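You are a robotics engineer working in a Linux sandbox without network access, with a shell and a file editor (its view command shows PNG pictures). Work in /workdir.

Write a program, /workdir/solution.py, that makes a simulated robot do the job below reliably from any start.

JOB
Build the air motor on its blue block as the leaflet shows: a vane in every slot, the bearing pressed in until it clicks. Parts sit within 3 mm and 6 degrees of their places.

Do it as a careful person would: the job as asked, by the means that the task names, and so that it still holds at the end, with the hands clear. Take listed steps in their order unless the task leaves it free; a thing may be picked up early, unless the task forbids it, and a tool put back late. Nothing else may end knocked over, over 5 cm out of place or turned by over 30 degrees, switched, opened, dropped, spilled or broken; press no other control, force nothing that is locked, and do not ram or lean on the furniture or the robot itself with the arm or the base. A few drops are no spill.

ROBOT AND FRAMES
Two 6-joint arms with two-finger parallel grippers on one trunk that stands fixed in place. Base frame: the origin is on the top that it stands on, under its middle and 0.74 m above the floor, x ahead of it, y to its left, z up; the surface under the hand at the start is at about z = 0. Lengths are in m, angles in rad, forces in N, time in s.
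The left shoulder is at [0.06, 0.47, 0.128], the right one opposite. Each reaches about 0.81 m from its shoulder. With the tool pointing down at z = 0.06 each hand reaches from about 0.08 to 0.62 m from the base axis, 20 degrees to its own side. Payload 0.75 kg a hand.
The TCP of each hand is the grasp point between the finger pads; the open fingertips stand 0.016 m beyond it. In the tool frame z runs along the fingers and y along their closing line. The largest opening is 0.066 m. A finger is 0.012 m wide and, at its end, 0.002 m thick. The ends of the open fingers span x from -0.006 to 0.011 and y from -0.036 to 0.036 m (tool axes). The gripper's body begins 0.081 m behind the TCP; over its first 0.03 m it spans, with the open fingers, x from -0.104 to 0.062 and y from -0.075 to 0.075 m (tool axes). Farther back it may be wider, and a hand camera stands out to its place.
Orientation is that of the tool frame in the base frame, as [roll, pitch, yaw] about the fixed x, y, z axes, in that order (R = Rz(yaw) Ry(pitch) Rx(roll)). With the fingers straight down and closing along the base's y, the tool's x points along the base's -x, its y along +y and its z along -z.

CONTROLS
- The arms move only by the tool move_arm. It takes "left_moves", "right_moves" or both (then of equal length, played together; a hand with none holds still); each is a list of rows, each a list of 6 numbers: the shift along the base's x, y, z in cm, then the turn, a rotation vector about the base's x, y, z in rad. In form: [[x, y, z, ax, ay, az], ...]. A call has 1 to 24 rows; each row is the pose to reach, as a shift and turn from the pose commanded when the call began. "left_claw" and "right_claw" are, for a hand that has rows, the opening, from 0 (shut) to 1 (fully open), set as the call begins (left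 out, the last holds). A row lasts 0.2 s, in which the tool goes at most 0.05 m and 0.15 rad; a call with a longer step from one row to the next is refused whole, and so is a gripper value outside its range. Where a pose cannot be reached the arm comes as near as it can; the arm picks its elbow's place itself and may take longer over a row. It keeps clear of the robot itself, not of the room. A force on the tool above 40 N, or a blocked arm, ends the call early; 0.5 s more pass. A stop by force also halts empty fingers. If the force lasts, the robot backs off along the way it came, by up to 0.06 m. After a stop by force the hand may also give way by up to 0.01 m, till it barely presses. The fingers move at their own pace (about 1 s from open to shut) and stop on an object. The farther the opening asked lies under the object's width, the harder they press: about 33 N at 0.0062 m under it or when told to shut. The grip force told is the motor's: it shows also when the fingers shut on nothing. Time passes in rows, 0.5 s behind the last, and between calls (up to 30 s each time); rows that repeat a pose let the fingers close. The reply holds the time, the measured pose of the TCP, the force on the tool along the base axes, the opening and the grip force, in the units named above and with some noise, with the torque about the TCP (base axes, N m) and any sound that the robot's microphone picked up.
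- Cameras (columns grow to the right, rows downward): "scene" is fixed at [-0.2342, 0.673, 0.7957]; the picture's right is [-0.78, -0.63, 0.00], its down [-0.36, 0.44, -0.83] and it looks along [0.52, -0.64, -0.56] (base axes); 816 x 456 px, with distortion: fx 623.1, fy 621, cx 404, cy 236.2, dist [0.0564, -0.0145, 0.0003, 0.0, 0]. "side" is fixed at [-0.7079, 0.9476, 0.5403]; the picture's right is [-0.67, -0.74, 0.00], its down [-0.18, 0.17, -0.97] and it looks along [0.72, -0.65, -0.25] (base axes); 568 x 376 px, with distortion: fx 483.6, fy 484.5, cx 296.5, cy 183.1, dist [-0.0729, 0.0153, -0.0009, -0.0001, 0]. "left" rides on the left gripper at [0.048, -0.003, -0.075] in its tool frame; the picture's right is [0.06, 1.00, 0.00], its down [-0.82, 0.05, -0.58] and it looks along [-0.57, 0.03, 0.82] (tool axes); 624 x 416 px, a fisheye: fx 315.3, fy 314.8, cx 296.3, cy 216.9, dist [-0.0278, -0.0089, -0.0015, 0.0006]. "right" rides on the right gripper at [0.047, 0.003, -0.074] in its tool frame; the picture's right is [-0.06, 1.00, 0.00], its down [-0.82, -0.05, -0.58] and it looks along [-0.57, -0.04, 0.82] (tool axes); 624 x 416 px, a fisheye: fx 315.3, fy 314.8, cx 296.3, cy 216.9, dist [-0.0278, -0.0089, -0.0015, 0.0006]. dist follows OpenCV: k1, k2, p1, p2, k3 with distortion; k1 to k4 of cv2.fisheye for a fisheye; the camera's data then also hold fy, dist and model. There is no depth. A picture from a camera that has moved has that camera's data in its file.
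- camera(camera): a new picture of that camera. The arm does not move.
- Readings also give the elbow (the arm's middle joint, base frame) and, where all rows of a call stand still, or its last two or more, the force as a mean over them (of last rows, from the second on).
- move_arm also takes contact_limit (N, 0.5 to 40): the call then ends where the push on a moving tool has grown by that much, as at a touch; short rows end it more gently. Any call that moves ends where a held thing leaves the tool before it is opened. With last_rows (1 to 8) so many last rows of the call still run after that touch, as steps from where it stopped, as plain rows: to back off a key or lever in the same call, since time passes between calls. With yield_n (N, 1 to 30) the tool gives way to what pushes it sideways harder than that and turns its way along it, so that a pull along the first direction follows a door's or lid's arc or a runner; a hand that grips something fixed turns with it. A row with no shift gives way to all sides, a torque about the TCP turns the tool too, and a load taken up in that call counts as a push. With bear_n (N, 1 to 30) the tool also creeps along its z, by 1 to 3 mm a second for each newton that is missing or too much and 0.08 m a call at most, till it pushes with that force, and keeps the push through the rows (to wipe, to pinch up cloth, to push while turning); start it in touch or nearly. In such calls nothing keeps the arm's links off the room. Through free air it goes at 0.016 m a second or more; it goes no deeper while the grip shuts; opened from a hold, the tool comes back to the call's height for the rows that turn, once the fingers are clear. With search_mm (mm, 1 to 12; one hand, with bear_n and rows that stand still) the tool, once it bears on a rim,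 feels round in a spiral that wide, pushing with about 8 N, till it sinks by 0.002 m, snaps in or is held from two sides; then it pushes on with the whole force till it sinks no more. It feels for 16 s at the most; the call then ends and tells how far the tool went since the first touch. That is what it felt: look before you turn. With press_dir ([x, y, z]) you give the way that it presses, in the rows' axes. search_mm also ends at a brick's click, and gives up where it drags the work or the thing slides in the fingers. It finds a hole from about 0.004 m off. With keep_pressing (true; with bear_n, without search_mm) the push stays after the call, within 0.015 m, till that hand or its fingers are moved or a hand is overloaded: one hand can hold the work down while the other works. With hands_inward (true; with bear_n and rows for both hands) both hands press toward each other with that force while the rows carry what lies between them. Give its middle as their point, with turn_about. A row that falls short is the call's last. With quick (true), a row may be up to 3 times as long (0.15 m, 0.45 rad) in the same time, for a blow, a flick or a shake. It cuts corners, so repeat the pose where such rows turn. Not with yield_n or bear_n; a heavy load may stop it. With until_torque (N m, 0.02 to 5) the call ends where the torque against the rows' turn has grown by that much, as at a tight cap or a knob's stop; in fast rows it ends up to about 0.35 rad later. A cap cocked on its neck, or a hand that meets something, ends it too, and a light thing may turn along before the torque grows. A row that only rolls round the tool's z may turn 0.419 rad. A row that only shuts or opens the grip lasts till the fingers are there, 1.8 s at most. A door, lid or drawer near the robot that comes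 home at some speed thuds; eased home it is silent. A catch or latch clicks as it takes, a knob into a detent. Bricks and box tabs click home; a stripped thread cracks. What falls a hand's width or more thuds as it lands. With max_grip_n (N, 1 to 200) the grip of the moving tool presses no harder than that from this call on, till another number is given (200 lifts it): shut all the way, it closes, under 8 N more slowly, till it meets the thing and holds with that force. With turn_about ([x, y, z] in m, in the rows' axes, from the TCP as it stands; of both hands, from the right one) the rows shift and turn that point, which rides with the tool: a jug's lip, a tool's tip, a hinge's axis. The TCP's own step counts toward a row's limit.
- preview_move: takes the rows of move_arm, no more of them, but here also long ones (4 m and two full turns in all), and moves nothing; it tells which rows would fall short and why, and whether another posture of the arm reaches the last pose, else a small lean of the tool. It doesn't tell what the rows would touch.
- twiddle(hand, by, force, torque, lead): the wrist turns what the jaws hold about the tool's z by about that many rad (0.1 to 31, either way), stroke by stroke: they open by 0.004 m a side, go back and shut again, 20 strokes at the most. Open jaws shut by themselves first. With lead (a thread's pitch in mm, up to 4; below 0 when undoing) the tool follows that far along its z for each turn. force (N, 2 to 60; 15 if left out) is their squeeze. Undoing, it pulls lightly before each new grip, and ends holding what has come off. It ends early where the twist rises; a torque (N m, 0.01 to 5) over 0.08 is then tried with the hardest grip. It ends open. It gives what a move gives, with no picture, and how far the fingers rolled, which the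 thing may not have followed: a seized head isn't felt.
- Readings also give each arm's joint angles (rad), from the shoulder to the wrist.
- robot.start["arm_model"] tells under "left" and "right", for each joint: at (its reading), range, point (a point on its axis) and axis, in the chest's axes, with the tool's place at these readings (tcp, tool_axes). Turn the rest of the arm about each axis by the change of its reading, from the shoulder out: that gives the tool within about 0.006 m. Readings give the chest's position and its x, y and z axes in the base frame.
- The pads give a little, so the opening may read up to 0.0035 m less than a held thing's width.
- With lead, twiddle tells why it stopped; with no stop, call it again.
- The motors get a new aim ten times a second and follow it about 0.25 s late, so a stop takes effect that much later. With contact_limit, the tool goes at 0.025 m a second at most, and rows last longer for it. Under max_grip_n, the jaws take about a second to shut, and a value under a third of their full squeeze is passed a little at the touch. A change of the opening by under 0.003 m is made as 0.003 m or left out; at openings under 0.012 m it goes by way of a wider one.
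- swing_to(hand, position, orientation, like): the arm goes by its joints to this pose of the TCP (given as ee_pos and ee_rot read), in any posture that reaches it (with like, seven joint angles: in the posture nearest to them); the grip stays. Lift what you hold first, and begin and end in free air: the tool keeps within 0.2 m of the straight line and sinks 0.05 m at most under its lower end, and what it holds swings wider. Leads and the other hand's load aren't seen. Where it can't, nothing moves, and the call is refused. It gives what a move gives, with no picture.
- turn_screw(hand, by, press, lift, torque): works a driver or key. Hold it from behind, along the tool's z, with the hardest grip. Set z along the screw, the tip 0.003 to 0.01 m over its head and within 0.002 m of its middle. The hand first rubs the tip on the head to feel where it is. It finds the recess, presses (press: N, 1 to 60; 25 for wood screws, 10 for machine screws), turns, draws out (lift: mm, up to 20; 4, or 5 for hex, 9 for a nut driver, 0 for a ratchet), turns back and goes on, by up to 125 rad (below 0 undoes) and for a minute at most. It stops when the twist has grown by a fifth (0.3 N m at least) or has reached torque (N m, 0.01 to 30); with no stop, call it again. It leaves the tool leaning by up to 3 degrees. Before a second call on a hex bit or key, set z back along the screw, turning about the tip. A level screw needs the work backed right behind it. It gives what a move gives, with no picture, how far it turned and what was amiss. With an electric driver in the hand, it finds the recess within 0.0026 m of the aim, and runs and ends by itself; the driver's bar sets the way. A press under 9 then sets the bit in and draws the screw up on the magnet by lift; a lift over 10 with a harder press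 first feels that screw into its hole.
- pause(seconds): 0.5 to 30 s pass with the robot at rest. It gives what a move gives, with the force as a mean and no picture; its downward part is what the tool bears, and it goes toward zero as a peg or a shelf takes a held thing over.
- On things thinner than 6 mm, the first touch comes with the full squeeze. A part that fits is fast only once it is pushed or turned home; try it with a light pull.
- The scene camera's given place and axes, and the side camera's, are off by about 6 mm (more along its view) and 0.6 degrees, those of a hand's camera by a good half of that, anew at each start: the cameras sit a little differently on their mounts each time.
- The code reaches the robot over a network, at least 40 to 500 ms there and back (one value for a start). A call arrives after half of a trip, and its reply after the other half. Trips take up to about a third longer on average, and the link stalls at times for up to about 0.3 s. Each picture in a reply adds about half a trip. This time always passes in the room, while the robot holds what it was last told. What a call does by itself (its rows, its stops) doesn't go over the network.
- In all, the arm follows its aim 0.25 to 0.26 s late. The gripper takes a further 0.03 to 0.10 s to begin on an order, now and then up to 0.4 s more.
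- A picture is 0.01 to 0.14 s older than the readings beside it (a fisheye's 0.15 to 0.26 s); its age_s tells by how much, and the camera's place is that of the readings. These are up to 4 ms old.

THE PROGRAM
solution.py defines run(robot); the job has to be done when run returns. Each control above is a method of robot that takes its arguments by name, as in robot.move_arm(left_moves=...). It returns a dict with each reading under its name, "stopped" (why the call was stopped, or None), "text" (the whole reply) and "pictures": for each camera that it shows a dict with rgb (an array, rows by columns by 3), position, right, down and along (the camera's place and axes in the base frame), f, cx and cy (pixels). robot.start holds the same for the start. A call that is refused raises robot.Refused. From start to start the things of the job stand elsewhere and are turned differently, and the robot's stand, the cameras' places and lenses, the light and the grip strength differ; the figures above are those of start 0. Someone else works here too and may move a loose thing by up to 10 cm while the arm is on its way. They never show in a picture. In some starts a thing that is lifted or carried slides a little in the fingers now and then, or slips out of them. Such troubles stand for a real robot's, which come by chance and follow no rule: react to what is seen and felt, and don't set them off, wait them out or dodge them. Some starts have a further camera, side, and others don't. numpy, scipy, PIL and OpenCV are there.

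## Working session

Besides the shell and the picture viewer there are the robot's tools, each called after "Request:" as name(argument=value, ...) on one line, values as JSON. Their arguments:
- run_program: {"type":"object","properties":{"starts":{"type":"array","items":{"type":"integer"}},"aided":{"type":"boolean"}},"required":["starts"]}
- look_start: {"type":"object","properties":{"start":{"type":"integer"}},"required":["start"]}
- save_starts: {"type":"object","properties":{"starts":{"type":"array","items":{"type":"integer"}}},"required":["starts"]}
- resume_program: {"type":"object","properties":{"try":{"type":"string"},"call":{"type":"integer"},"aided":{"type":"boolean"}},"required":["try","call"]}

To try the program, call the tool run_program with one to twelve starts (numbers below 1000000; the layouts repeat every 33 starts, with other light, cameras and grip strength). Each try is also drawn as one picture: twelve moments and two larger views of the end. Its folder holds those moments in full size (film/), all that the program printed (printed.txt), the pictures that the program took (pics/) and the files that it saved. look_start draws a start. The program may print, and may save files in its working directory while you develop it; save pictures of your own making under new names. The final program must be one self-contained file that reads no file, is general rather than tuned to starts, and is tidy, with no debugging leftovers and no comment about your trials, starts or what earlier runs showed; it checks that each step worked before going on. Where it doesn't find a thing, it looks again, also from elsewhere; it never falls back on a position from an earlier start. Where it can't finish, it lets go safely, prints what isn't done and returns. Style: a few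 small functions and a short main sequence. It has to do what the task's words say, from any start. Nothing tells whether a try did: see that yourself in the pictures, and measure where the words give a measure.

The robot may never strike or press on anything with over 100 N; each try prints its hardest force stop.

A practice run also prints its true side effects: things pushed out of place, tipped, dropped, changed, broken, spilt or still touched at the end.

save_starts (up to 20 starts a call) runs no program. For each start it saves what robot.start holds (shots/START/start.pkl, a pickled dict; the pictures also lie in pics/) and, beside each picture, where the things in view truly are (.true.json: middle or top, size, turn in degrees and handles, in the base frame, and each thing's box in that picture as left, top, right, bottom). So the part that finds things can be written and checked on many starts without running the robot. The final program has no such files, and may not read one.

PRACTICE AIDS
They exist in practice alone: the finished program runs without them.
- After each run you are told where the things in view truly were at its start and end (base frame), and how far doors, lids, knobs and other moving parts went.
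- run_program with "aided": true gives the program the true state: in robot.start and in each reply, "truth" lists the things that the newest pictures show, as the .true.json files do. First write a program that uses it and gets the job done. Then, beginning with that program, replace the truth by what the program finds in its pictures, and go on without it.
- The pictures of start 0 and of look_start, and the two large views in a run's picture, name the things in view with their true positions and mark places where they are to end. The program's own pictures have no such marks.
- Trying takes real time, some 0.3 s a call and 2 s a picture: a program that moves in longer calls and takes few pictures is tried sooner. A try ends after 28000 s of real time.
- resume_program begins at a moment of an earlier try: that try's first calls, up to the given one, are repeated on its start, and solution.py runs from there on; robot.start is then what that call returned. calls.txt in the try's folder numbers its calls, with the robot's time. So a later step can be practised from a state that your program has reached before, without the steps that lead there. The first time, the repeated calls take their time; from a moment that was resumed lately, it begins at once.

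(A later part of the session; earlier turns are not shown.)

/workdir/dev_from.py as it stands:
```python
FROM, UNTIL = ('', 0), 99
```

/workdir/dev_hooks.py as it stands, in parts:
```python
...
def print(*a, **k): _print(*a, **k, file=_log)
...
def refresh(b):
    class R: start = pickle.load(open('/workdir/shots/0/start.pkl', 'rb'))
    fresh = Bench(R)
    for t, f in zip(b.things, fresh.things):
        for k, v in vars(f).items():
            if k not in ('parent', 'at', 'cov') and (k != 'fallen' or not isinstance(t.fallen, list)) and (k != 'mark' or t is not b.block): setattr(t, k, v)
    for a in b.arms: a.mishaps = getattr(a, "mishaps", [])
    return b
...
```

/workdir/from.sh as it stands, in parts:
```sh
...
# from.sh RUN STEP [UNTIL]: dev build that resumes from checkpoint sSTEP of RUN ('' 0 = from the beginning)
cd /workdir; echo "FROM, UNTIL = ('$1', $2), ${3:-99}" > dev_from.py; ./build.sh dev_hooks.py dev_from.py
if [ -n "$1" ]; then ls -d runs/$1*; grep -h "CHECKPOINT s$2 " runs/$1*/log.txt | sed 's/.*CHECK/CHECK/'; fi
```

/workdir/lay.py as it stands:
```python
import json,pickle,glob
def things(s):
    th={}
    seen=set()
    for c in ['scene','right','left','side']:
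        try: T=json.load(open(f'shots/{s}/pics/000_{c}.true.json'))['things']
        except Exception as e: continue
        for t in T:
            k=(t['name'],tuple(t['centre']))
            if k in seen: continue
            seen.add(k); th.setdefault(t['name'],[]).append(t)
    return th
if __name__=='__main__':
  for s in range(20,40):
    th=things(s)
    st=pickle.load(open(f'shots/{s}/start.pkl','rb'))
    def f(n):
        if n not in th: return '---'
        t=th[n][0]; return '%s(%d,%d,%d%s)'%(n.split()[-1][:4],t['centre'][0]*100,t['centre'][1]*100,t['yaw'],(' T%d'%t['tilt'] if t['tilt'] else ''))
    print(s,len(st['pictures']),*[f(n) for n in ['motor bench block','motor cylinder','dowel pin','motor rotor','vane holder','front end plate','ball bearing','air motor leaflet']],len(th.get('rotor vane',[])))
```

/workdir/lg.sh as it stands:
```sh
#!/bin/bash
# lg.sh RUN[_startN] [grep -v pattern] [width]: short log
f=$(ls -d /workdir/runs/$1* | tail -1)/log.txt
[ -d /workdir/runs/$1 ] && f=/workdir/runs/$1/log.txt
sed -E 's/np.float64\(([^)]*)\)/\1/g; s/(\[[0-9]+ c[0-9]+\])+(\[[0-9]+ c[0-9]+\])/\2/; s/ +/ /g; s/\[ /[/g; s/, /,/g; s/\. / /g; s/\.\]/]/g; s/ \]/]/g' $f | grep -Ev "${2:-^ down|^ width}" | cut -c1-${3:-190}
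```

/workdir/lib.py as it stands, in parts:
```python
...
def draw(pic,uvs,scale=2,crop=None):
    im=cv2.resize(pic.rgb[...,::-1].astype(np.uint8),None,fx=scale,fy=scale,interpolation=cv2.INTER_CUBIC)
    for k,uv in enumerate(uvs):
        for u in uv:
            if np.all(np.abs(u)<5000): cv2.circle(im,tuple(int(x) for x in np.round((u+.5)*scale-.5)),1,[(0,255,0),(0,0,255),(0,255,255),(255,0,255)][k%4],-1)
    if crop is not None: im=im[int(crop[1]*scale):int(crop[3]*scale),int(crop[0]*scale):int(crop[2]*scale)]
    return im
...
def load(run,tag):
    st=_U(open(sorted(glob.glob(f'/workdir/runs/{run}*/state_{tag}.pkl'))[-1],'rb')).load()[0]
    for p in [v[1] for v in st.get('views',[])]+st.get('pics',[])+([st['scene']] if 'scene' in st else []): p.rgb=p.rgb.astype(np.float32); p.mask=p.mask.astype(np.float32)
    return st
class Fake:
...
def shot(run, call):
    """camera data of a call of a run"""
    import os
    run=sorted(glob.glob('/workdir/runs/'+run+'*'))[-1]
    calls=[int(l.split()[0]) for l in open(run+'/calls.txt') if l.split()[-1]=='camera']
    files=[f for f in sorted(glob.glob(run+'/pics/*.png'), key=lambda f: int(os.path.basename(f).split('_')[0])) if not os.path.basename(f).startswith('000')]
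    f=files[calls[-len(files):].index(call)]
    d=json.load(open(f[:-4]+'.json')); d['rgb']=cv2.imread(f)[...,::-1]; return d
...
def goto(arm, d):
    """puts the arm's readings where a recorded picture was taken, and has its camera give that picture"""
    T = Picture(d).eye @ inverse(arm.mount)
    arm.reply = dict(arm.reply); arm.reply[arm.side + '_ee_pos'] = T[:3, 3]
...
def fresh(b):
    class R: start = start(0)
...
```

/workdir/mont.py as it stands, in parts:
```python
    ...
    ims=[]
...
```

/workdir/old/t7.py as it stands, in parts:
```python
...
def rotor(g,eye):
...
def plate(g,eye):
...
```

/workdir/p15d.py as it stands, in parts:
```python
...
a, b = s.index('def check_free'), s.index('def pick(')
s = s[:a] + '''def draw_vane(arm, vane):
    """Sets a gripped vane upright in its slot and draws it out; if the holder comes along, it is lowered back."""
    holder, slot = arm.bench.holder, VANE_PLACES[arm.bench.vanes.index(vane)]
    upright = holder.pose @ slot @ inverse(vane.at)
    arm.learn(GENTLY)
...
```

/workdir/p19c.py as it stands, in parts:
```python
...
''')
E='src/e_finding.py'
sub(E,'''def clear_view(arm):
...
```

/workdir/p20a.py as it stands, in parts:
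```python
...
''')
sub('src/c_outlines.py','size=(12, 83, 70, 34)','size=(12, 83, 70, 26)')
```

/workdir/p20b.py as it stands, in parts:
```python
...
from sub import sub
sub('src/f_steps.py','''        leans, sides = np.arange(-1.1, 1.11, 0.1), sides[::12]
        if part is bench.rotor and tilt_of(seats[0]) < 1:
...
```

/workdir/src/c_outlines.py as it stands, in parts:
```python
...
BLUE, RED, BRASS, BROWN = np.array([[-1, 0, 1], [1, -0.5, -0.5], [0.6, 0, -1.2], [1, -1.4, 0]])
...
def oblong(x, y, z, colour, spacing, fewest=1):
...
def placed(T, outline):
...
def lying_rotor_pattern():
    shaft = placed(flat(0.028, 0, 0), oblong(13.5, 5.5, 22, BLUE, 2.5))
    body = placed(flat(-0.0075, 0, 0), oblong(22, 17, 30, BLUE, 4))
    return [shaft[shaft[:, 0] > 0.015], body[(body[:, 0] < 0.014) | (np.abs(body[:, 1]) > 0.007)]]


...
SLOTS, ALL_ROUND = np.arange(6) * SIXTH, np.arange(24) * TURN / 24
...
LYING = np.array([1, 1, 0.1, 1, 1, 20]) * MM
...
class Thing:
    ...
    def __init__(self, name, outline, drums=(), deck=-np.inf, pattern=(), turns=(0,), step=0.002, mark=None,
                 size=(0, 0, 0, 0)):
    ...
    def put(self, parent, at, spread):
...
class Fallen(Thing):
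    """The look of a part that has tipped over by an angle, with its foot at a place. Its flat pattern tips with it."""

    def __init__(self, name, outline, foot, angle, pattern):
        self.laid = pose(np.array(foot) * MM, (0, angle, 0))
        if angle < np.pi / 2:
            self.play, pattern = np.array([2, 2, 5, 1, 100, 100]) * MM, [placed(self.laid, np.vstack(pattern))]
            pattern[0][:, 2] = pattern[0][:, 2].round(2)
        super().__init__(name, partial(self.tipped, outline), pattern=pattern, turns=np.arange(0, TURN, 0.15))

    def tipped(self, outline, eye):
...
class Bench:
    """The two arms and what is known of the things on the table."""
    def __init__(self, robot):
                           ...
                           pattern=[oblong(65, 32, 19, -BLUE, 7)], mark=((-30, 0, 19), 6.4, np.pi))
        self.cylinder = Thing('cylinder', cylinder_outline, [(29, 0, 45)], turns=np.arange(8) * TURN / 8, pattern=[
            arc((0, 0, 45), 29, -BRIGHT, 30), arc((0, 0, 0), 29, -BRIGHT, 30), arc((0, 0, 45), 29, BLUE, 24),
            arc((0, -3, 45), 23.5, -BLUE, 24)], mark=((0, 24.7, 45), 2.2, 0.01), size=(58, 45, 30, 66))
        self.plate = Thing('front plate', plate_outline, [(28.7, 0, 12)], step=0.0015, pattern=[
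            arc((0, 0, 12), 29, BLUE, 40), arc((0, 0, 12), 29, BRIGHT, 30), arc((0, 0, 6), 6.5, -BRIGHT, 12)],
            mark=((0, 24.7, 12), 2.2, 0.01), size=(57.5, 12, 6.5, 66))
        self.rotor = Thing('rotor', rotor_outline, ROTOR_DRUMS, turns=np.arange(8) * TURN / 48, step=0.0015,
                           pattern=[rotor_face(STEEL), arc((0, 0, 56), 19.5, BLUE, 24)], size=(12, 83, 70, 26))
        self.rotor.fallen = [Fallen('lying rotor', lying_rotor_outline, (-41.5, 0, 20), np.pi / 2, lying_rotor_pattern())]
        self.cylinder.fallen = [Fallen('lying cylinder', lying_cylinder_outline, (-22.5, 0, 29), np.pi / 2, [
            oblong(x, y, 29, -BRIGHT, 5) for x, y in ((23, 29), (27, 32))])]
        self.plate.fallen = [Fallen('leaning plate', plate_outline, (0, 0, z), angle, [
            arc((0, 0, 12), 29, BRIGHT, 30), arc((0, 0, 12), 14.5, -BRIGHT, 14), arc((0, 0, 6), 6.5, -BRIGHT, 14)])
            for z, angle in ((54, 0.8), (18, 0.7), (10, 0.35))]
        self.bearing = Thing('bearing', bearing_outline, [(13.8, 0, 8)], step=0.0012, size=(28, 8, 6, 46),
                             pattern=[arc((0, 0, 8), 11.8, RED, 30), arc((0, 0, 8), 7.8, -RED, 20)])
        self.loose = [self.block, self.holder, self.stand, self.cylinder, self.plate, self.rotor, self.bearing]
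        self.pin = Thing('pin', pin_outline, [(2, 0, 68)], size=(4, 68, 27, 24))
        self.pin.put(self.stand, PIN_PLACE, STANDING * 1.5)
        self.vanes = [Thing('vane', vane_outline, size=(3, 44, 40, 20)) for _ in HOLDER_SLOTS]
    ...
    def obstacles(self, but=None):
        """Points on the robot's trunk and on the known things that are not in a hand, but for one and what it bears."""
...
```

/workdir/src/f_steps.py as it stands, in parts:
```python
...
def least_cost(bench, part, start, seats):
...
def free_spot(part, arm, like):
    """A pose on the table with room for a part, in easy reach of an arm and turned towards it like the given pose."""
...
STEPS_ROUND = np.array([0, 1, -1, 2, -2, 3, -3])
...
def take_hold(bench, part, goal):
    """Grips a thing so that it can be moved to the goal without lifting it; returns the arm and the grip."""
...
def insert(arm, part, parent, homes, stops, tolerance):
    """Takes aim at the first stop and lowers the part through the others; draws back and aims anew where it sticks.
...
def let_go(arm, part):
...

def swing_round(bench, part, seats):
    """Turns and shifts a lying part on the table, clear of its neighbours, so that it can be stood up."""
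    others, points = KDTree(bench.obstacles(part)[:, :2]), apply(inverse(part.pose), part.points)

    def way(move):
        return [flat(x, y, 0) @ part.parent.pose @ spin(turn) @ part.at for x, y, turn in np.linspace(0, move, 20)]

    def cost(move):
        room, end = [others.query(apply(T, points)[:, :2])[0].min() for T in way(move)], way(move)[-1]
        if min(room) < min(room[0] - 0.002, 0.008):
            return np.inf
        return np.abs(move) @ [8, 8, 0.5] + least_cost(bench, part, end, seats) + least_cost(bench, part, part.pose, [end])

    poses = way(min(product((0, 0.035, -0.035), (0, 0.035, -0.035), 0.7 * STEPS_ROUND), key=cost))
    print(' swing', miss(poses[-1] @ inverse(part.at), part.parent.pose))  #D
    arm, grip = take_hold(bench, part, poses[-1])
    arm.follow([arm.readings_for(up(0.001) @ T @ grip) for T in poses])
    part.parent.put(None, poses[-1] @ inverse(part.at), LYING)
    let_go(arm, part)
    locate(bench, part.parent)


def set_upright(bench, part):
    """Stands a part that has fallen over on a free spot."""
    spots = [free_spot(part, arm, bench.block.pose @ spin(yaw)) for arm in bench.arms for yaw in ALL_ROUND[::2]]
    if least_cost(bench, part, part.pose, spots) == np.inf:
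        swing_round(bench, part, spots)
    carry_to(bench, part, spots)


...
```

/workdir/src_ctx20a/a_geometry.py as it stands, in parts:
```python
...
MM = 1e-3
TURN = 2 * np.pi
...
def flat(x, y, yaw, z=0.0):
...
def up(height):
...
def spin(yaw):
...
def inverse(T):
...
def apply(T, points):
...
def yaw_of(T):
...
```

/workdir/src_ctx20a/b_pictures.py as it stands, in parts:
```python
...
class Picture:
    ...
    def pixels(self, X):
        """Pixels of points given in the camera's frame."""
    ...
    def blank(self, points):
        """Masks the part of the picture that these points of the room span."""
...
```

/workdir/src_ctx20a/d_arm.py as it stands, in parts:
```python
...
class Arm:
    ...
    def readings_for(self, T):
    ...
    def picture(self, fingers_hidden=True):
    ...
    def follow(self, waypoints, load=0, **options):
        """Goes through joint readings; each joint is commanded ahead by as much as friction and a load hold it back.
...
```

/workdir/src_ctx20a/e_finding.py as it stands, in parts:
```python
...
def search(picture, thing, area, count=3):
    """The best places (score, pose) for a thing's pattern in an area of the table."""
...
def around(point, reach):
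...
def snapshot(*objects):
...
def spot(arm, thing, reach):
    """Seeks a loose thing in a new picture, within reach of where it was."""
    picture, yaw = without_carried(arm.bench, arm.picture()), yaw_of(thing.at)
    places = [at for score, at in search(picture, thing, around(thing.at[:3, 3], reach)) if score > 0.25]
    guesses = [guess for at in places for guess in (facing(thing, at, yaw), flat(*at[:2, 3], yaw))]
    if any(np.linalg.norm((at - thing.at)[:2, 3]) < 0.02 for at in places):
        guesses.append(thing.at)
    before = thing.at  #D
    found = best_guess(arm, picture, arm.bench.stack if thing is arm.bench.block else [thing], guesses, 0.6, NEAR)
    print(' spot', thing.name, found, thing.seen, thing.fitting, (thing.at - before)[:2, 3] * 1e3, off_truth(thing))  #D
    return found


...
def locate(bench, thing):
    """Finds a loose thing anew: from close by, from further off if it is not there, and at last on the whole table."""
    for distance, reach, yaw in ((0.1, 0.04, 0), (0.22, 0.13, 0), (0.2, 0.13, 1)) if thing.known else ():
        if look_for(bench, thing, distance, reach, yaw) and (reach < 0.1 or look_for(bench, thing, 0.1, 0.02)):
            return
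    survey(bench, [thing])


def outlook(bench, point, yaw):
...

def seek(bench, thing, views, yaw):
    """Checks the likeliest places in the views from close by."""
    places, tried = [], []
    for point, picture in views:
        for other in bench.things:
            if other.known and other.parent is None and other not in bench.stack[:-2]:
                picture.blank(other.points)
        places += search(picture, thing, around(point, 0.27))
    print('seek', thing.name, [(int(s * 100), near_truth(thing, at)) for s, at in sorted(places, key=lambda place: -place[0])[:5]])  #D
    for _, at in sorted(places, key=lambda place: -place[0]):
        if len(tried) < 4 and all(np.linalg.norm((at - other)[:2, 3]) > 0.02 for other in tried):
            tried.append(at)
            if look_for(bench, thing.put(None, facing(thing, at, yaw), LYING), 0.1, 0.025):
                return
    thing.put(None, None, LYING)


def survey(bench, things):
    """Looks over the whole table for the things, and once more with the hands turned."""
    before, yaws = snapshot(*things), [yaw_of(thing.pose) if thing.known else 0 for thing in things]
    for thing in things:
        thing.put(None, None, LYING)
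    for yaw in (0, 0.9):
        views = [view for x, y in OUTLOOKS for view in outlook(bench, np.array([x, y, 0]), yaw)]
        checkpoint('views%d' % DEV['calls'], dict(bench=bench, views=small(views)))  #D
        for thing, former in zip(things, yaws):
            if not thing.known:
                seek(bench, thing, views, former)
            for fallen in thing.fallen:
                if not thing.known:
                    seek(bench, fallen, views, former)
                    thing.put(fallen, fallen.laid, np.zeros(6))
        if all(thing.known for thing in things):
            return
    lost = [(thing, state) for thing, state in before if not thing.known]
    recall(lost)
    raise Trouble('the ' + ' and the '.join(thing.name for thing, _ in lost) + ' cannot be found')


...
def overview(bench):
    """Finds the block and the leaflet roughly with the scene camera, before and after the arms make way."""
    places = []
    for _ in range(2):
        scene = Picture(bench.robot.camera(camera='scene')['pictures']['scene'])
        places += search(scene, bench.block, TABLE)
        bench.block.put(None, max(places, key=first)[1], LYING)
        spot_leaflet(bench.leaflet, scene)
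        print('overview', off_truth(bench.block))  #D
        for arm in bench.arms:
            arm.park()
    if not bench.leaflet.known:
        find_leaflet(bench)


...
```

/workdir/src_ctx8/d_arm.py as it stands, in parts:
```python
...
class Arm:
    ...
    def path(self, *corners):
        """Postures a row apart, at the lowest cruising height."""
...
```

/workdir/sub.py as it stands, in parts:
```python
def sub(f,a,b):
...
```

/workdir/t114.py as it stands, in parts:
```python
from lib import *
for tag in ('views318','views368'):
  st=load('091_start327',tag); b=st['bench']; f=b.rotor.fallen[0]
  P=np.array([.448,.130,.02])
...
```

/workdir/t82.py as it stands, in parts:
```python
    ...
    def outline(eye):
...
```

```bash
cd /workdir && cp -r src src_ctx20b && cat > p20c.py <<'E'
import sys; sys.path.insert(0,'.')
from sub import sub
C,E,F='src/c_outlines.py','src/e_finding.py','src/f_steps.py'
sub(C,'''    shaft = placed(flat(0.028, 0, 0), oblong(13.5, 5.5, 22, BLUE, 2.5))
    body = placed(flat(-0.0075, 0, 0), oblong(22, 17, 30, BLUE, 4))
    return [shaft[shaft[:, 0] > 0.015], body[(body[:, 0] < 0.014) | (np.abs(body[:, 1]) > 0.007)]]
''','''    shaft, body = placed(flat(0.0355, 0, 0), oblong(13.5, 5.5, 22, BLUE, 2.5)), oblong(22, 17, 30, BLUE, 4)
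    return [shaft[shaft[:, 0] > 0.0225], body[(body[:, 0] < 0.0215) | (np.abs(body[:, 1]) > 0.007)]]
''')
sub(C,'''    def __init__(self, name, outline, foot, angle, pattern):
''','''    def __init__(self, name, outline, foot, angle, pattern, size=(0, 0, 0, 0), across=0.0):
''')
sub(C,'''pattern=pattern, turns=np.arange(0, TURN, 0.15))
''','''pattern=pattern, turns=np.arange(0, TURN, 0.15), size=size)
        self.sides = [spin(across), spin(across + np.pi)] if self.width else []
''')
sub(C,'''[Fallen('lying rotor', lying_rotor_outline, (-41.5, 0, 20), np.pi / 2, lying_rotor_pattern())]
''','''[Fallen('lying rotor', lying_rotor_outline, (-34, 0, 20), np.pi / 2, lying_rotor_pattern(),
                                    size=(39.5, 40, 19, 54))]
''')
sub(C,'''for x, y in ((23, 29), (27, 32))])]
''','''for x, y in ((23, 29), (27, 32))], size=(45, 58, 52, 60), across=np.pi / 2)]
''')
sub(E,'''            if other.known and other.parent is None and other not in bench.stack[:-2]:
''','''            if other.known and other.parent is None and not (other is bench.block and thing in bench.plate.fallen):
''')
sub(E,'''        guesses.append(thing.at)
''','''        guesses.append(thing.at)
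    if thing in arm.bench.rotor.fallen:
        picture.blank(arm.bench.leaflet.points)
        guesses += [at @ spin(np.pi) for at in guesses]
''')
s=open(F).read()
a=s.index('def swing_round('); b=s.index('def set_upright(')
sub(F, s[a:b], '''def swing_round(bench, part, seats):
    """Turns and shifts a lying part on the table, clear of its neighbours, so that it can be stood up."""
    fallen, others = part.parent, KDTree(bench.obstacles(part)[:, :2])
    handles, points = {part: part.at, fallen: np.eye(4)}, apply(inverse(fallen.at), part.points)

    def way(move):
        return [flat(x, y, 0) @ fallen.at @ spin(turn) for x, y, turn in np.linspace(0, move, 20)]

    def cost(option):
        handle, *move = option
        room, end = [others.query(apply(T, points)[:, :2])[0].min() for T in way(move)], way(move)[-1]
        if room[-1] < 0.008 or min(room) < min(room[0] - 0.004, 0.008):
            return np.inf
        return (np.abs(move) @ [8, 8, 0.5] + min(least_cost(bench, part, end @ part.at, seats), 100 - 100 * room[-1])
                + least_cost(bench, handle, handle.pose, [end @ handles[handle]]))

    handle, *move = min(product(handles, (0, 0.04, -0.04), (0, 0.04, -0.04), 0.7 * STEPS_ROUND), key=cost)
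    print(' swing', handle.name, move)  #D
    arm, grip = take_hold(bench, handle, way(move)[-1] @ handles[handle])
    arm.follow([arm.readings_for(up(0.001) @ T @ handles[handle] @ grip) for T in way(move)])
    fallen.put(None, way(move)[-1], LYING)
    let_go(arm, handle)
    locate(bench, fallen)


''')
sub(F,'''    if least_cost(bench, part, part.pose, spots) == np.inf:
        swing_round(bench, part, spots)
''','''    for _ in range(2):
        if least_cost(bench, part, part.pose, spots) == np.inf:
            swing_round(bench, part, spots)
''')
E
python3 p20c.py; cat > t115.py <<'E'
import lib
from lib import *
ims=[]
st=load('091_start327','views318'); b=fresh(st['bench']); arm=b.arms[1]
b.rotor.fallen=Bench(Fake(0)).rotor.fallen; f=b.rotor.fallen[0]
for call in (282,284,286,321,328):
    d=shot('091_start327',call); goto(arm,d)
    f.put(None,flat(.442,.126,np.radians(-154)),LYING)
    ok=spot(arm,f,.025)
    print(call, ok, f.seen, f.fitting, f.at[:2,3]*1e3, np.degrees(yaw_of(f.at)))
    pic=arm.picture(); pic.blank(b.leaflet.points); pic.rgb*=(.6+.4*pic.mask[...,None])
    fr=inverse(pic.eye)@f.pose
    ims.append(draw(pic,[pic.pixels(apply(fr,f.outline(inverse(fr)[:3,3]/MM)[:,:3]))],1,(100,0,500,416)))
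cv2.imwrite('v/a.png',np.hstack(ims[:1]+ims[2:]))
E
python3 t115.py
```

```text
282 True 37 27 [438.22 127.43] 24.28541688561358
284 True 57 39 [439.35 128.31] 25.880769741014603
286 True 56 42 [438.65 128.63] 26.6795015923823
321 True 45 33 [437.51 128.06] 24.530109982657347
328 True 44 33 [438.23 127.84] 24.596988981300083
```

View /workdir/v/a.png

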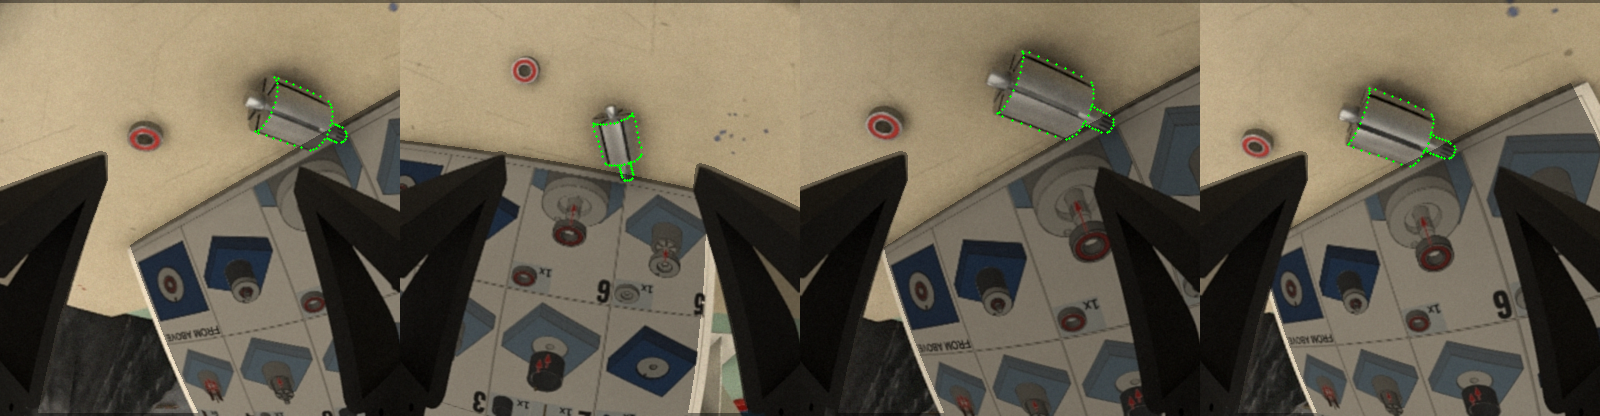

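```bash
cd /workdir && python3 - <<'E'
import sys; sys.path.insert(0,'.')
from sub import sub
sub('src/e_finding.py','''    if thing in arm.bench.rotor.fallen:
        picture.blank(arm.bench.leaflet.points)
        guesses += [at @ spin(np.pi) for at in guesses]
''','')
E
python3 t115.py; cat > t116.py <<'E'
import lib,time
from lib import *
for run,tag,P in (('091_start327','views318',(.441,.127)),('091_start327','views368',(.441,.127)),('091_start336','views359',(.225,.048))):
    st=load(run,tag); b=fresh(st['bench']); b.rotor.fallen=Bench(Fake(0)).rotor.fallen; f=b.rotor.fallen[0]
    out=[]
    lib.look_for=lambda bench,thing,*a: out.append(round(1e3*np.linalg.norm(thing.at[:2,3]-P)))
    seek(b,f,st['views'],0); print(out)
st=load('091_start327','views318'); b=fresh(st['bench']); b.rotor.fallen=Bench(Fake(0)).rotor.fallen; f=b.rotor.fallen[0]; r=b.rotor
f.put(None,flat(.438,.128,np.radians(24.5)),LYING); r.put(f,f.laid,np.zeros(6))
class Done(Exception): pass
def th(bench, part, goal):
    print(part.name, goal[:3,3], least_cost(bench, part, part.pose,[goal]), least_cost(b,r,goal if part is r else goal@r.at,spots)); raise Done
lib.take_hold=th
spots = [free_spot(r, arm, b.block.pose @ spin(y)) for arm in b.arms for y in ALL_ROUND[::2]]
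print(least_cost(b,r,r.pose,spots), least_cost(b,r,r.pose,[r.pose]), least_cost(b,f,f.pose,[f.pose])); t=time.time()
with suppress(Done): swing_round(b,r,spots)
print(time.time()-t)
E
python3 t116.py
```

```text
282 False 0 0 [442. 126.] -154.0
284 True 66 49 [439.23 128.39] 26.02265595141463
286 True 64 47 [438.38 128.74] 26.713787173607695
321 True 64 44 [438.03 127.94] 26.000643328506182
328 True 66 49 [438.13 127.96] 24.549627367697564
[491, 441, 3, 265]
[439, 1, 491, 440]
[7, 144, 190, 253]
inf 1.998033762319373 1.5443035825008926
lying rotor [0.4  0.13 0.  ] 1.5165437339124872 3.551600054969837
15.858866214752197
```

```bash
cd /workdir && cat > p20d.py <<'E'
import sys; sys.path.insert(0,'.')
from sub import sub
C,E,F='src/c_outlines.py','src/e_finding.py','src/f_steps.py'
sub(E,'''def seek(bench, thing, views, yaw):
    """Checks the likeliest places in the views from close by."""
    places, tried = [], []
''','''def seek(bench, thing, views, former):
    """Checks the likeliest places in the views from close by; those near a former pose are likelier."""
    places, tried, yaw = [], [], 0
''')
sub(E,'''        places += search(picture, thing, around(point, 0.27))
''','''        places += search(picture, thing, around(point, 0.27))
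    if former is not None:
        yaw, places = yaw_of(former), [(score - min(np.hypot(*(at - former)[:2, 3]), 0.25), at) for score, at in places]
''')
sub(E,'''    before, yaws = snapshot(*things), [yaw_of(thing.pose) if thing.known else 0 for thing in things]
''','''    before, poses = snapshot(*things), [thing.pose if thing.known else None for thing in things]
''')
sub(E,'zip(things, yaws)','zip(things, poses)')
sub(E,'''            return
    survey(bench, [thing])
''','''            return
    survey(bench, [part for part in bench.loose if thing in (part, *part.fallen)])
''')
sub(F,'''        if least_cost(bench, part, part.pose, spots) == np.inf:
''','''        if part.lying and least_cost(bench, part, part.pose, spots) == np.inf:
''')
sub('dev_hooks.py',"not isinstance(t.fallen, list))","not t.lying)")
E
python3 p20d.py; sed -i "s/seek(b,f,st\['views'\],0)/seek(b,f,st['views'],flat(P[0]-.06,P[1]-.03,0))/" t116.py; python3 t116.py; grep -n "locate(" src/*.py | cut -c1-120; sed -n 274,283p runs/091_start327/calls.txt; ./from.sh 091_start327 6 7; ./build.sh dev_hooks.py dev_from.py dev_lost.py
```

```text
[3, 55, 265, 491]
[1, 439, 262, 59]
[7, 144, 110, 190]
inf 1.998033762319373 1.5443035825008926
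lying rotor [0.4  0.13 0.  ] 1.5165437339124872 3.551600054969837
14.947899341583252
src/e_finding.py:149:def locate(bench, thing):
src/e_finding.py:300:    locate(bench, block)
src/f_steps.py:432:    locate(bench, part)
src/f_steps.py:467:    locate(bench, fallen)
src/f_steps.py:489:    locate(bench, thing)
src/f_steps.py:509:    locate(bench, bench.block if part.held else part.base)
src/f_steps.py:661:    locate(bench, bench.block)
src/f_steps.py:685:    locate(bench, bench.block)
src/f_steps.py:714:    locate(bench, bench.block)
src/f_steps.py:737:    locate(bench, bench.block)
274 546.7 s camera
275 549.2 s move_arm
276 549.4 s camera
277 550.5 s move_arm
278 551.6 s move_arm
279 553.6 s move_arm
280 555.9 s move_arm
281 559.6 s move_arm
282 559.7 s camera
283 564.0 s move_arm
runs/091_start327
CHECKPOINT s6 call 260
```

Request:
resume_program(try="091_start327", call=280, aided=true)

```text
start 327: the program ran to its end; ended at 853 s after 144 calls; force stops 1, the hardest at 40 N; side effects: none; picture: runs/092_start327/film.png
truly, at the start (base frame, m): motor bench block middle [0.18, 0.068, 0.017], turned -103.0 degrees; motor cylinder middle [0.321, -0.006, 0.023], turned -8.0 degrees; dowel pin middle [0.206, 0.246, 0.039], turned -82.0 degrees; motor rotor middle [0.382, 0.1, 0.042], turned -61.0 degrees; rotor vane middle [0.218, -0.163, 0.028], turned -34.0 degrees; rotor vane middle [0.198, -0.193, 0.028], turned -34.0 degrees; rotor vane middle [0.178, -0.223, 0.028], turned -34.0 degrees; rotor vane middle [0.158, -0.253, 0.028], turned -34.0 degrees; rotor vane middle [0.138, -0.283, 0.028], turned -34.0 degrees; rotor vane middle [0.118, -0.313, 0.028], turned -34.0 degrees; front end plate middle [0.341, -0.267, 0.006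], turned -62.0 degrees; ball bearing middle [0.394, 0.026, 0.004], turned -35.0 degrees; vane holder middle [0.168, -0.238, 0.009], turned -124.0 degrees; air motor leaflet middle [0.592, 0.051, 0.133], turned -89.0 degrees; rotor holder middle [0.201, 0.283, 0.01], turned -82.0 degrees
truly, at the end (base frame, m): motor bench block middle [0.18, 0.068, 0.017], turned -102.0 degrees; motor cylinder middle [0.18, 0.068, 0.053], turned -101.0 degrees; dowel pin middle [0.204, 0.063, 0.048], turned 168.0 degrees; motor rotor middle [0.18, 0.068, 0.061], turned 138.0 degrees; rotor vane middle [0.218, -0.163, 0.028], turned -34.0 degrees; rotor vane middle [0.198, -0.193, 0.028], turned -34.0 degrees; rotor vane middle [0.178, -0.223, 0.028], turned -34.0 degrees; rotor vane middle [0.158, -0.253, 0.028], turned -34.0 degrees; rotor vane middle [0.138, -0.283, 0.028], turned -34.0 degrees; rotor vane middle [0.118, -0.313, 0.028], turned -34.0 degrees; front end plate middle [0.341, -0.267, 0.006], turned -62.0 degrees; ball bearing middle [0.394, 0.026, 0.004], turned -35.0 degrees; rotor holder middle [0.201, 0.283, 0.01], turned -82.0 degrees
```

```bash
cd /workdir && cp final_v19a.py solution.py; ./lg.sh 092_start327 '^ width' 150 | sed -E 's/\[[0-9]+ c([0-9]+)\]/c\1/' | grep -v -E " lower|guesses" | head -50
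```

```text
CHECKPOINT s6 call 260
STEP set_rotor
 spot rotor False 0 0 [0 0] true-off [-69 -29] 65
 spot rotor False 0 0 [0 0] true-off [-69 -29] 65
 spot rotor False 0 0 [0 0] true-off [-69 -29] 65
CHECKPOINT views300 call 300
seek rotor [(33,37),(23,27),(20,26),(14,44),(13,22)]
 spot rotor False 0 0 [0 0] true-off [-19 -31] 88
 spot rotor False 0 0 [0 0] true-off [-24 11] 88
 spot rotor False 0 0 [0 0] true-off [-44 -5] 103
 spot rotor False 0 0 [0 0] true-off [-450 -117] 66
seek lying rotor [(37,8),(32,8),(29,4),(21,273),(21,498)]
c313 spot lying rotor True 68 46 [-1.74 -2.53] true-off [-10 -3] 90
 swing lying rotor [-0.04,0.04,0.7]
plan lying rotor left 1.48 lean 0.15 [-0.81 0.6 1.36 0.16 1.13 1.84] [-0.81 0.5 1.53 0.16 1.15 1.14]
c317 settle lying rotor [-1 -0.4 11.6 21.1 3.9] [(68,30)]
c319 settle lying rotor [0.7 0.4 1.2 3.8 -1.4] [(68,35)]
c322 round [0.93 0.27 1.1 4.95 7.67] [(68,39)]
MOVED motor rotor [0.447,0.133,0.02] -66.0 -> [0.402,0.176,0.02] -26.0 90
c330 spot lying rotor True 68 45 [-0.19 0.8] true-off [-5 -7] 91
plan rotor left 3.28 lean 0.8 [-0.32 0.52 1.71 -0.83 1.18 2.13] [-0.19 0.3 1.9 -0.74 1.36 -0.87]
c334 settle lying rotor [-12.6 1.6 1.3 12.7 22.9] [(68,44)]
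c336 settle lying rotor [-0.4 0.2 -1.7 3.3 -4.6] [(63,55)]
c339 round [-0.5 0.23 -0.52 4.96 -2.07] [(61,45)]
 stand [0.66 -1.3 -3.47 10.24 -0.55] [0.7,0.0,-6.7] 0.0115 true [2 -0 0] tilt 73
 stand [-0.03 0.14 -0.27 0.7 -1.73] [-13.0,10.1,-5.4] 0.0115 true [2 -0 -0] tilt 49
 stand [-2.55 0.67 -1.04 7.93 -8.24] [-9.9,13.5,-5.9] 0.0115 true [2 0 -1] tilt 26
 stand [-3.52 -0.02 0.87 8.6 -7.04] [-9.7,16.0,-2.5] 0.0115 true [3 0 -1] tilt 2
c346 held 55 47 [-2.94 -0.01 -1.07 40.29 520.19] true [3 1 -1] tilt 2
 down [0.36 -0.29 9.81 1.67 -1.67] 0.7 true [2 -1 1] tilt 0
 down [-0.1 -0.76 3.41 0.3 -1.96] 2.1 true [2 -1 1] tilt 0
 down [0.08 0.2 -0.77 2.76 0.66] 3.7 true [2 -1 1] tilt 1
 down [0.08 0.2 -0.77 2.76 0.66] 4.7 true [2 -1 1] tilt 1
c358 spot rotor True 126 101 [0.06 -1.19] true-off [-2 -0] 121
 relay rotor [] -0.55 []
plan rotor left 1.15 lean 0.0 [-0.6 0.13 1.91 0.01 1.09 -0.05] [-1.29 0.28 1.63 0.01 1.23 -0.56]
c361 settle rotor [0.9 -0.5 9.5 5.6 4.3] [(128,105)]
c363 settle rotor [-0.9 0.8 -1.1 5 1] [(126,93)]
c366 round [-1.13 0.67 -0.42 1.07 1.61] [(114,83)]
 held 86 69 [0.68 -0.01 0.41 10.31 3] true [2 0 -1] tilt 1
 peek rotor 86 68 [-0.01 -0.04 0.33 2.1 3.02] true [3 1 -4] tilt 1
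c373 settle rotor [0.2 0.2 8.9 5.9 1] [(71,71),(0,0),(65,49),(86,62)]
c375 settle rotor [-0.7 1.2 -0.5 1.9 3.7] [(73,73),(0,0),(66,47),(86,68)]
c377 settle rotor [-0.3 -0.9 -0.5 1.3 1.4] [(67,67),(0,0),(65,52),(86,70)]
c399 placed rotor [-0.39 0.09 0.28 0.31 1.79] [(80,79),(13,6),(110,91),(96,94)] ['cyl [0 0 53] 0/0','pin [0 25 48] -90/0','rot [0 0 61] -120/0',[
CHECKPOINT s7 call 399
STEP square_rotor
c401 spot block True 101 98 [-0.52 -0.51] true-off [-2 -2] -0
c402 slots 0.3 0.27
c402END 404 265 cam 47 move 186 cpu 32 ['cyl [0 0 53] 0/0','pin [0 25 48] -90/0','rot [0 0 61] -120/0',[]]
```

```bash
cd /workdir && python3 - <<'E'
for m in map(eval, open('runs/091_start336/moves.txt')):
    if 304<=m[0]<=316 or 392<=m[0]<=412: print(m[:4], [round(v,2) for v in m[4]], m[5])
E
./lg.sh 091_start336 '^ width' 170 | awk '/spot lying rotor True 68 58/,/STEP square/' | sed -E 's/\[[0-9]+ c([0-9]+)\]/c\1/' | grep -v -E " lower|guesses"; python3 - <<'E'
import sys; sys.path.insert(0,'/workdir')
from lib import *
cv2.imwrite('/workdir/v/a.png',np.hstack([shot('091_start336',c)['rgb'][:300,100:520,::-1] for c in (306,310,312)]))
E
```

```text
(304, 'left', 5, 599.5) [1.37, 0.19, 0.0, 2.14, -1.16, 1.06, -0.93] [0.7, -1.9, 1.2]
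(305, 'left', 6, 601.3) [1.38, 0.11, 0.0, 2.09, -1.1, 1.13, -1.07] [1.6, 0.3, -12.3]
(307, 'left', 24, 609.5) [1.22, -0.22, 0.0, 1.92, -0.27, 1.29, -0.16] [0.1, -1.9, -10.8]
(308, 'left', 24, 614.8) [0.96, 0.04, 0.0, 1.86, 0.85, 1.26, 1.3] [-7.1, 10.4, -6.7]
(309, 'left', 11, 617.6) [0.94, 0.1, 0.0, 1.91, 0.97, 1.21, 1.33] [-0.1, 0.1, 0.5]
(311, 'left', 16, 622.8) [1.18, 0.53, 0.0, 1.32, 0.95, 1.09, 1.61] [1.7, -2.6, 1.9]
(313, 'left', 2, 628.8) [1.18, 0.53, 0.0, 1.28, 0.93, 1.12, 1.64] [-2.3, 4.8, -10.2]
(314, 'left', 16, 633.0) [0.95, 0.08, 0.0, 1.89, 0.99, 1.22, 1.35] [-1.5, 1.3, -0.8]
(316, 'right', 2, 634.0) [-0.46, -0.5, 0.0, 1.67, 0.01, 1.9, -0.01] [2.6, 1.4, 2.9]
(392, 'left', 5, 809.7) [1.61, 0.33, 0.0, 1.88, -1.11, 1.08, 2.07] [0.4, -2.3, -0.6]
(393, 'left', 6, 811.4) [1.61, 0.27, 0.0, 1.83, -1.06, 1.14, 1.94] [1.1, -0.4, -12.6]
(395, 'left', 24, 819.5) [0.85, 0.17, 0.0, 1.7, 0.87, 0.99, -1.34] [-8.4, 9.5, -5.3]
(396, 'left', 10, 822.1) [0.82, 0.21, 0.0, 1.75, 1.01, 0.94, -1.57] [0.9, -1.3, 1.7]
(398, 'left', 18, 827.6) [1.32, 0.33, 0.0, 1.62, 0.95, 0.52, -1.25] [1.1, -1.7, 2.1]
(400, 'left', 9, 830.2) [1.31, 0.34, 0.0, 1.64, 1.0, 0.51, -1.3] [0.2, -1.8, 2.7]
(402, 'left', 6, 832.1) [1.31, 0.35, 0.0, 1.65, 1.06, 0.5, -1.36] [-0.3, -1.5, 1.1]
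(404, 'left', 5, 833.8) [1.31, 0.37, 0.0, 1.66, 1.1, 0.49, -1.41] [0.8, -2.6, 2.7]
(406, 'left', 7, 835.9) [1.31, 0.39, 0.0, 1.67, 1.13, 0.48, -1.45] [1.9, -0.8, 1.9]
(408, 'left', 5, 837.6) [1.31, 0.41, 0.0, 1.68, 1.17, 0.47, -1.49] [2.3, 1.1, 2.5]
(410, 'left', 4, 839.2) [1.32, 0.42, 0.0, 1.68, 1.21, 0.46, -1.53] [1.7, -0.8, 1.9]
(412, 'left', 3, 840.5) [1.32, 0.42, 0.0, 1.68, 1.23, 0.46, -1.55] [0.8, 2.4, 4.0]
c378 spot lying rotor True 68 58 [-1.98 -1.47] true-off [4 -0] 91
plan rotor left 4.22 lean 0.9 [-0.97 0.86 1.03 -0.4 1.74 -0.81] [-1.2 0.63 1.31 -0.92 1.06 1.61]
c382 settle lying rotor [-8.3 2.1 0.5 6.8 12.5] [(68,49)]
c384 settle lying rotor [-0.1 0.4 -0.3 2.5 2.6] [(68,52)]
c387 round [1.27 1.57 -0.94 2.99 3.51] [(58,47)]
 stand [3.26 -0.73 -3.65 14.04 6.86] [8.8,-17.1,-2.5] 0.0115 true [-6 2 2] tilt 76
 stand [0.48 -1 -3 11.42 3.08] [6.3,-17.5,-4.1] 0.0115 true [-6 2 1] tilt 52
 stand [-1.69 -0.05 -1.83 13.79 -4.97] [2.3,-16.5,-5.9] 0.0115 true [-7 3 0] tilt 28
 stand [-3.46 -0.39 3.94 15.51 -12.76] [0.4,-2.3,-0.6] 0.0115 true [-7 5 -1] tilt 5
c394 held 99 77 [-7.16 0.16 1.05 74.95 510.52] true [-3 3 -3] tilt 5
 peek rotor 99 77 [-0.35 0.09 -0.04 2.77 -0.72] true [-4 -1 -1] tilt 1
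c399 settle rotor [0 -1 7.1 8.5 -3.3] [(0,0),(0,0),(0,0),(99,78)]
c401 settle rotor [0.7 1 -0.6 3.5 3.6] [(4,4),(0,0),(4,4),(99,78)]
c423 placed rotor [-0.92 0.82 -0.08 0.15 -3.53] [(10,10),(13,12),(59,41),(73,59)] ['cyl [0 1 53] 0/0','pin [0 25 48] 58/1','rot [0 0 61] 58/0',[]]
CHECKPOINT s7 call 423
STEP square_rotor
```

View /workdir/v/a.png

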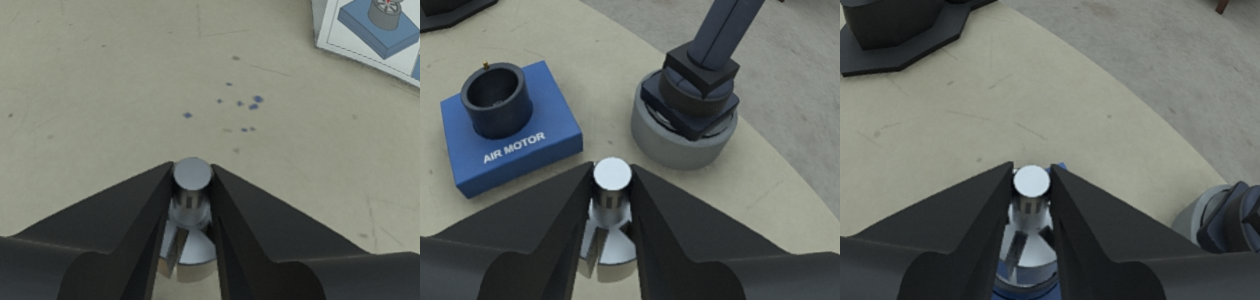

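```bash
cd /workdir && python3 - <<'E'
import sys; sys.path.insert(0,'.')
from sub import sub
sub('src/c_outlines.py','size=(12, 83, 70, 26)','size=(12, 83, 66, 26)')
sub('lib.py','(12, 83, 70, 26)','(12, 83, 66, 26)')
E
cp -r src src_ctx20c; ./from.sh '' 0
```

```text
(no output)
```

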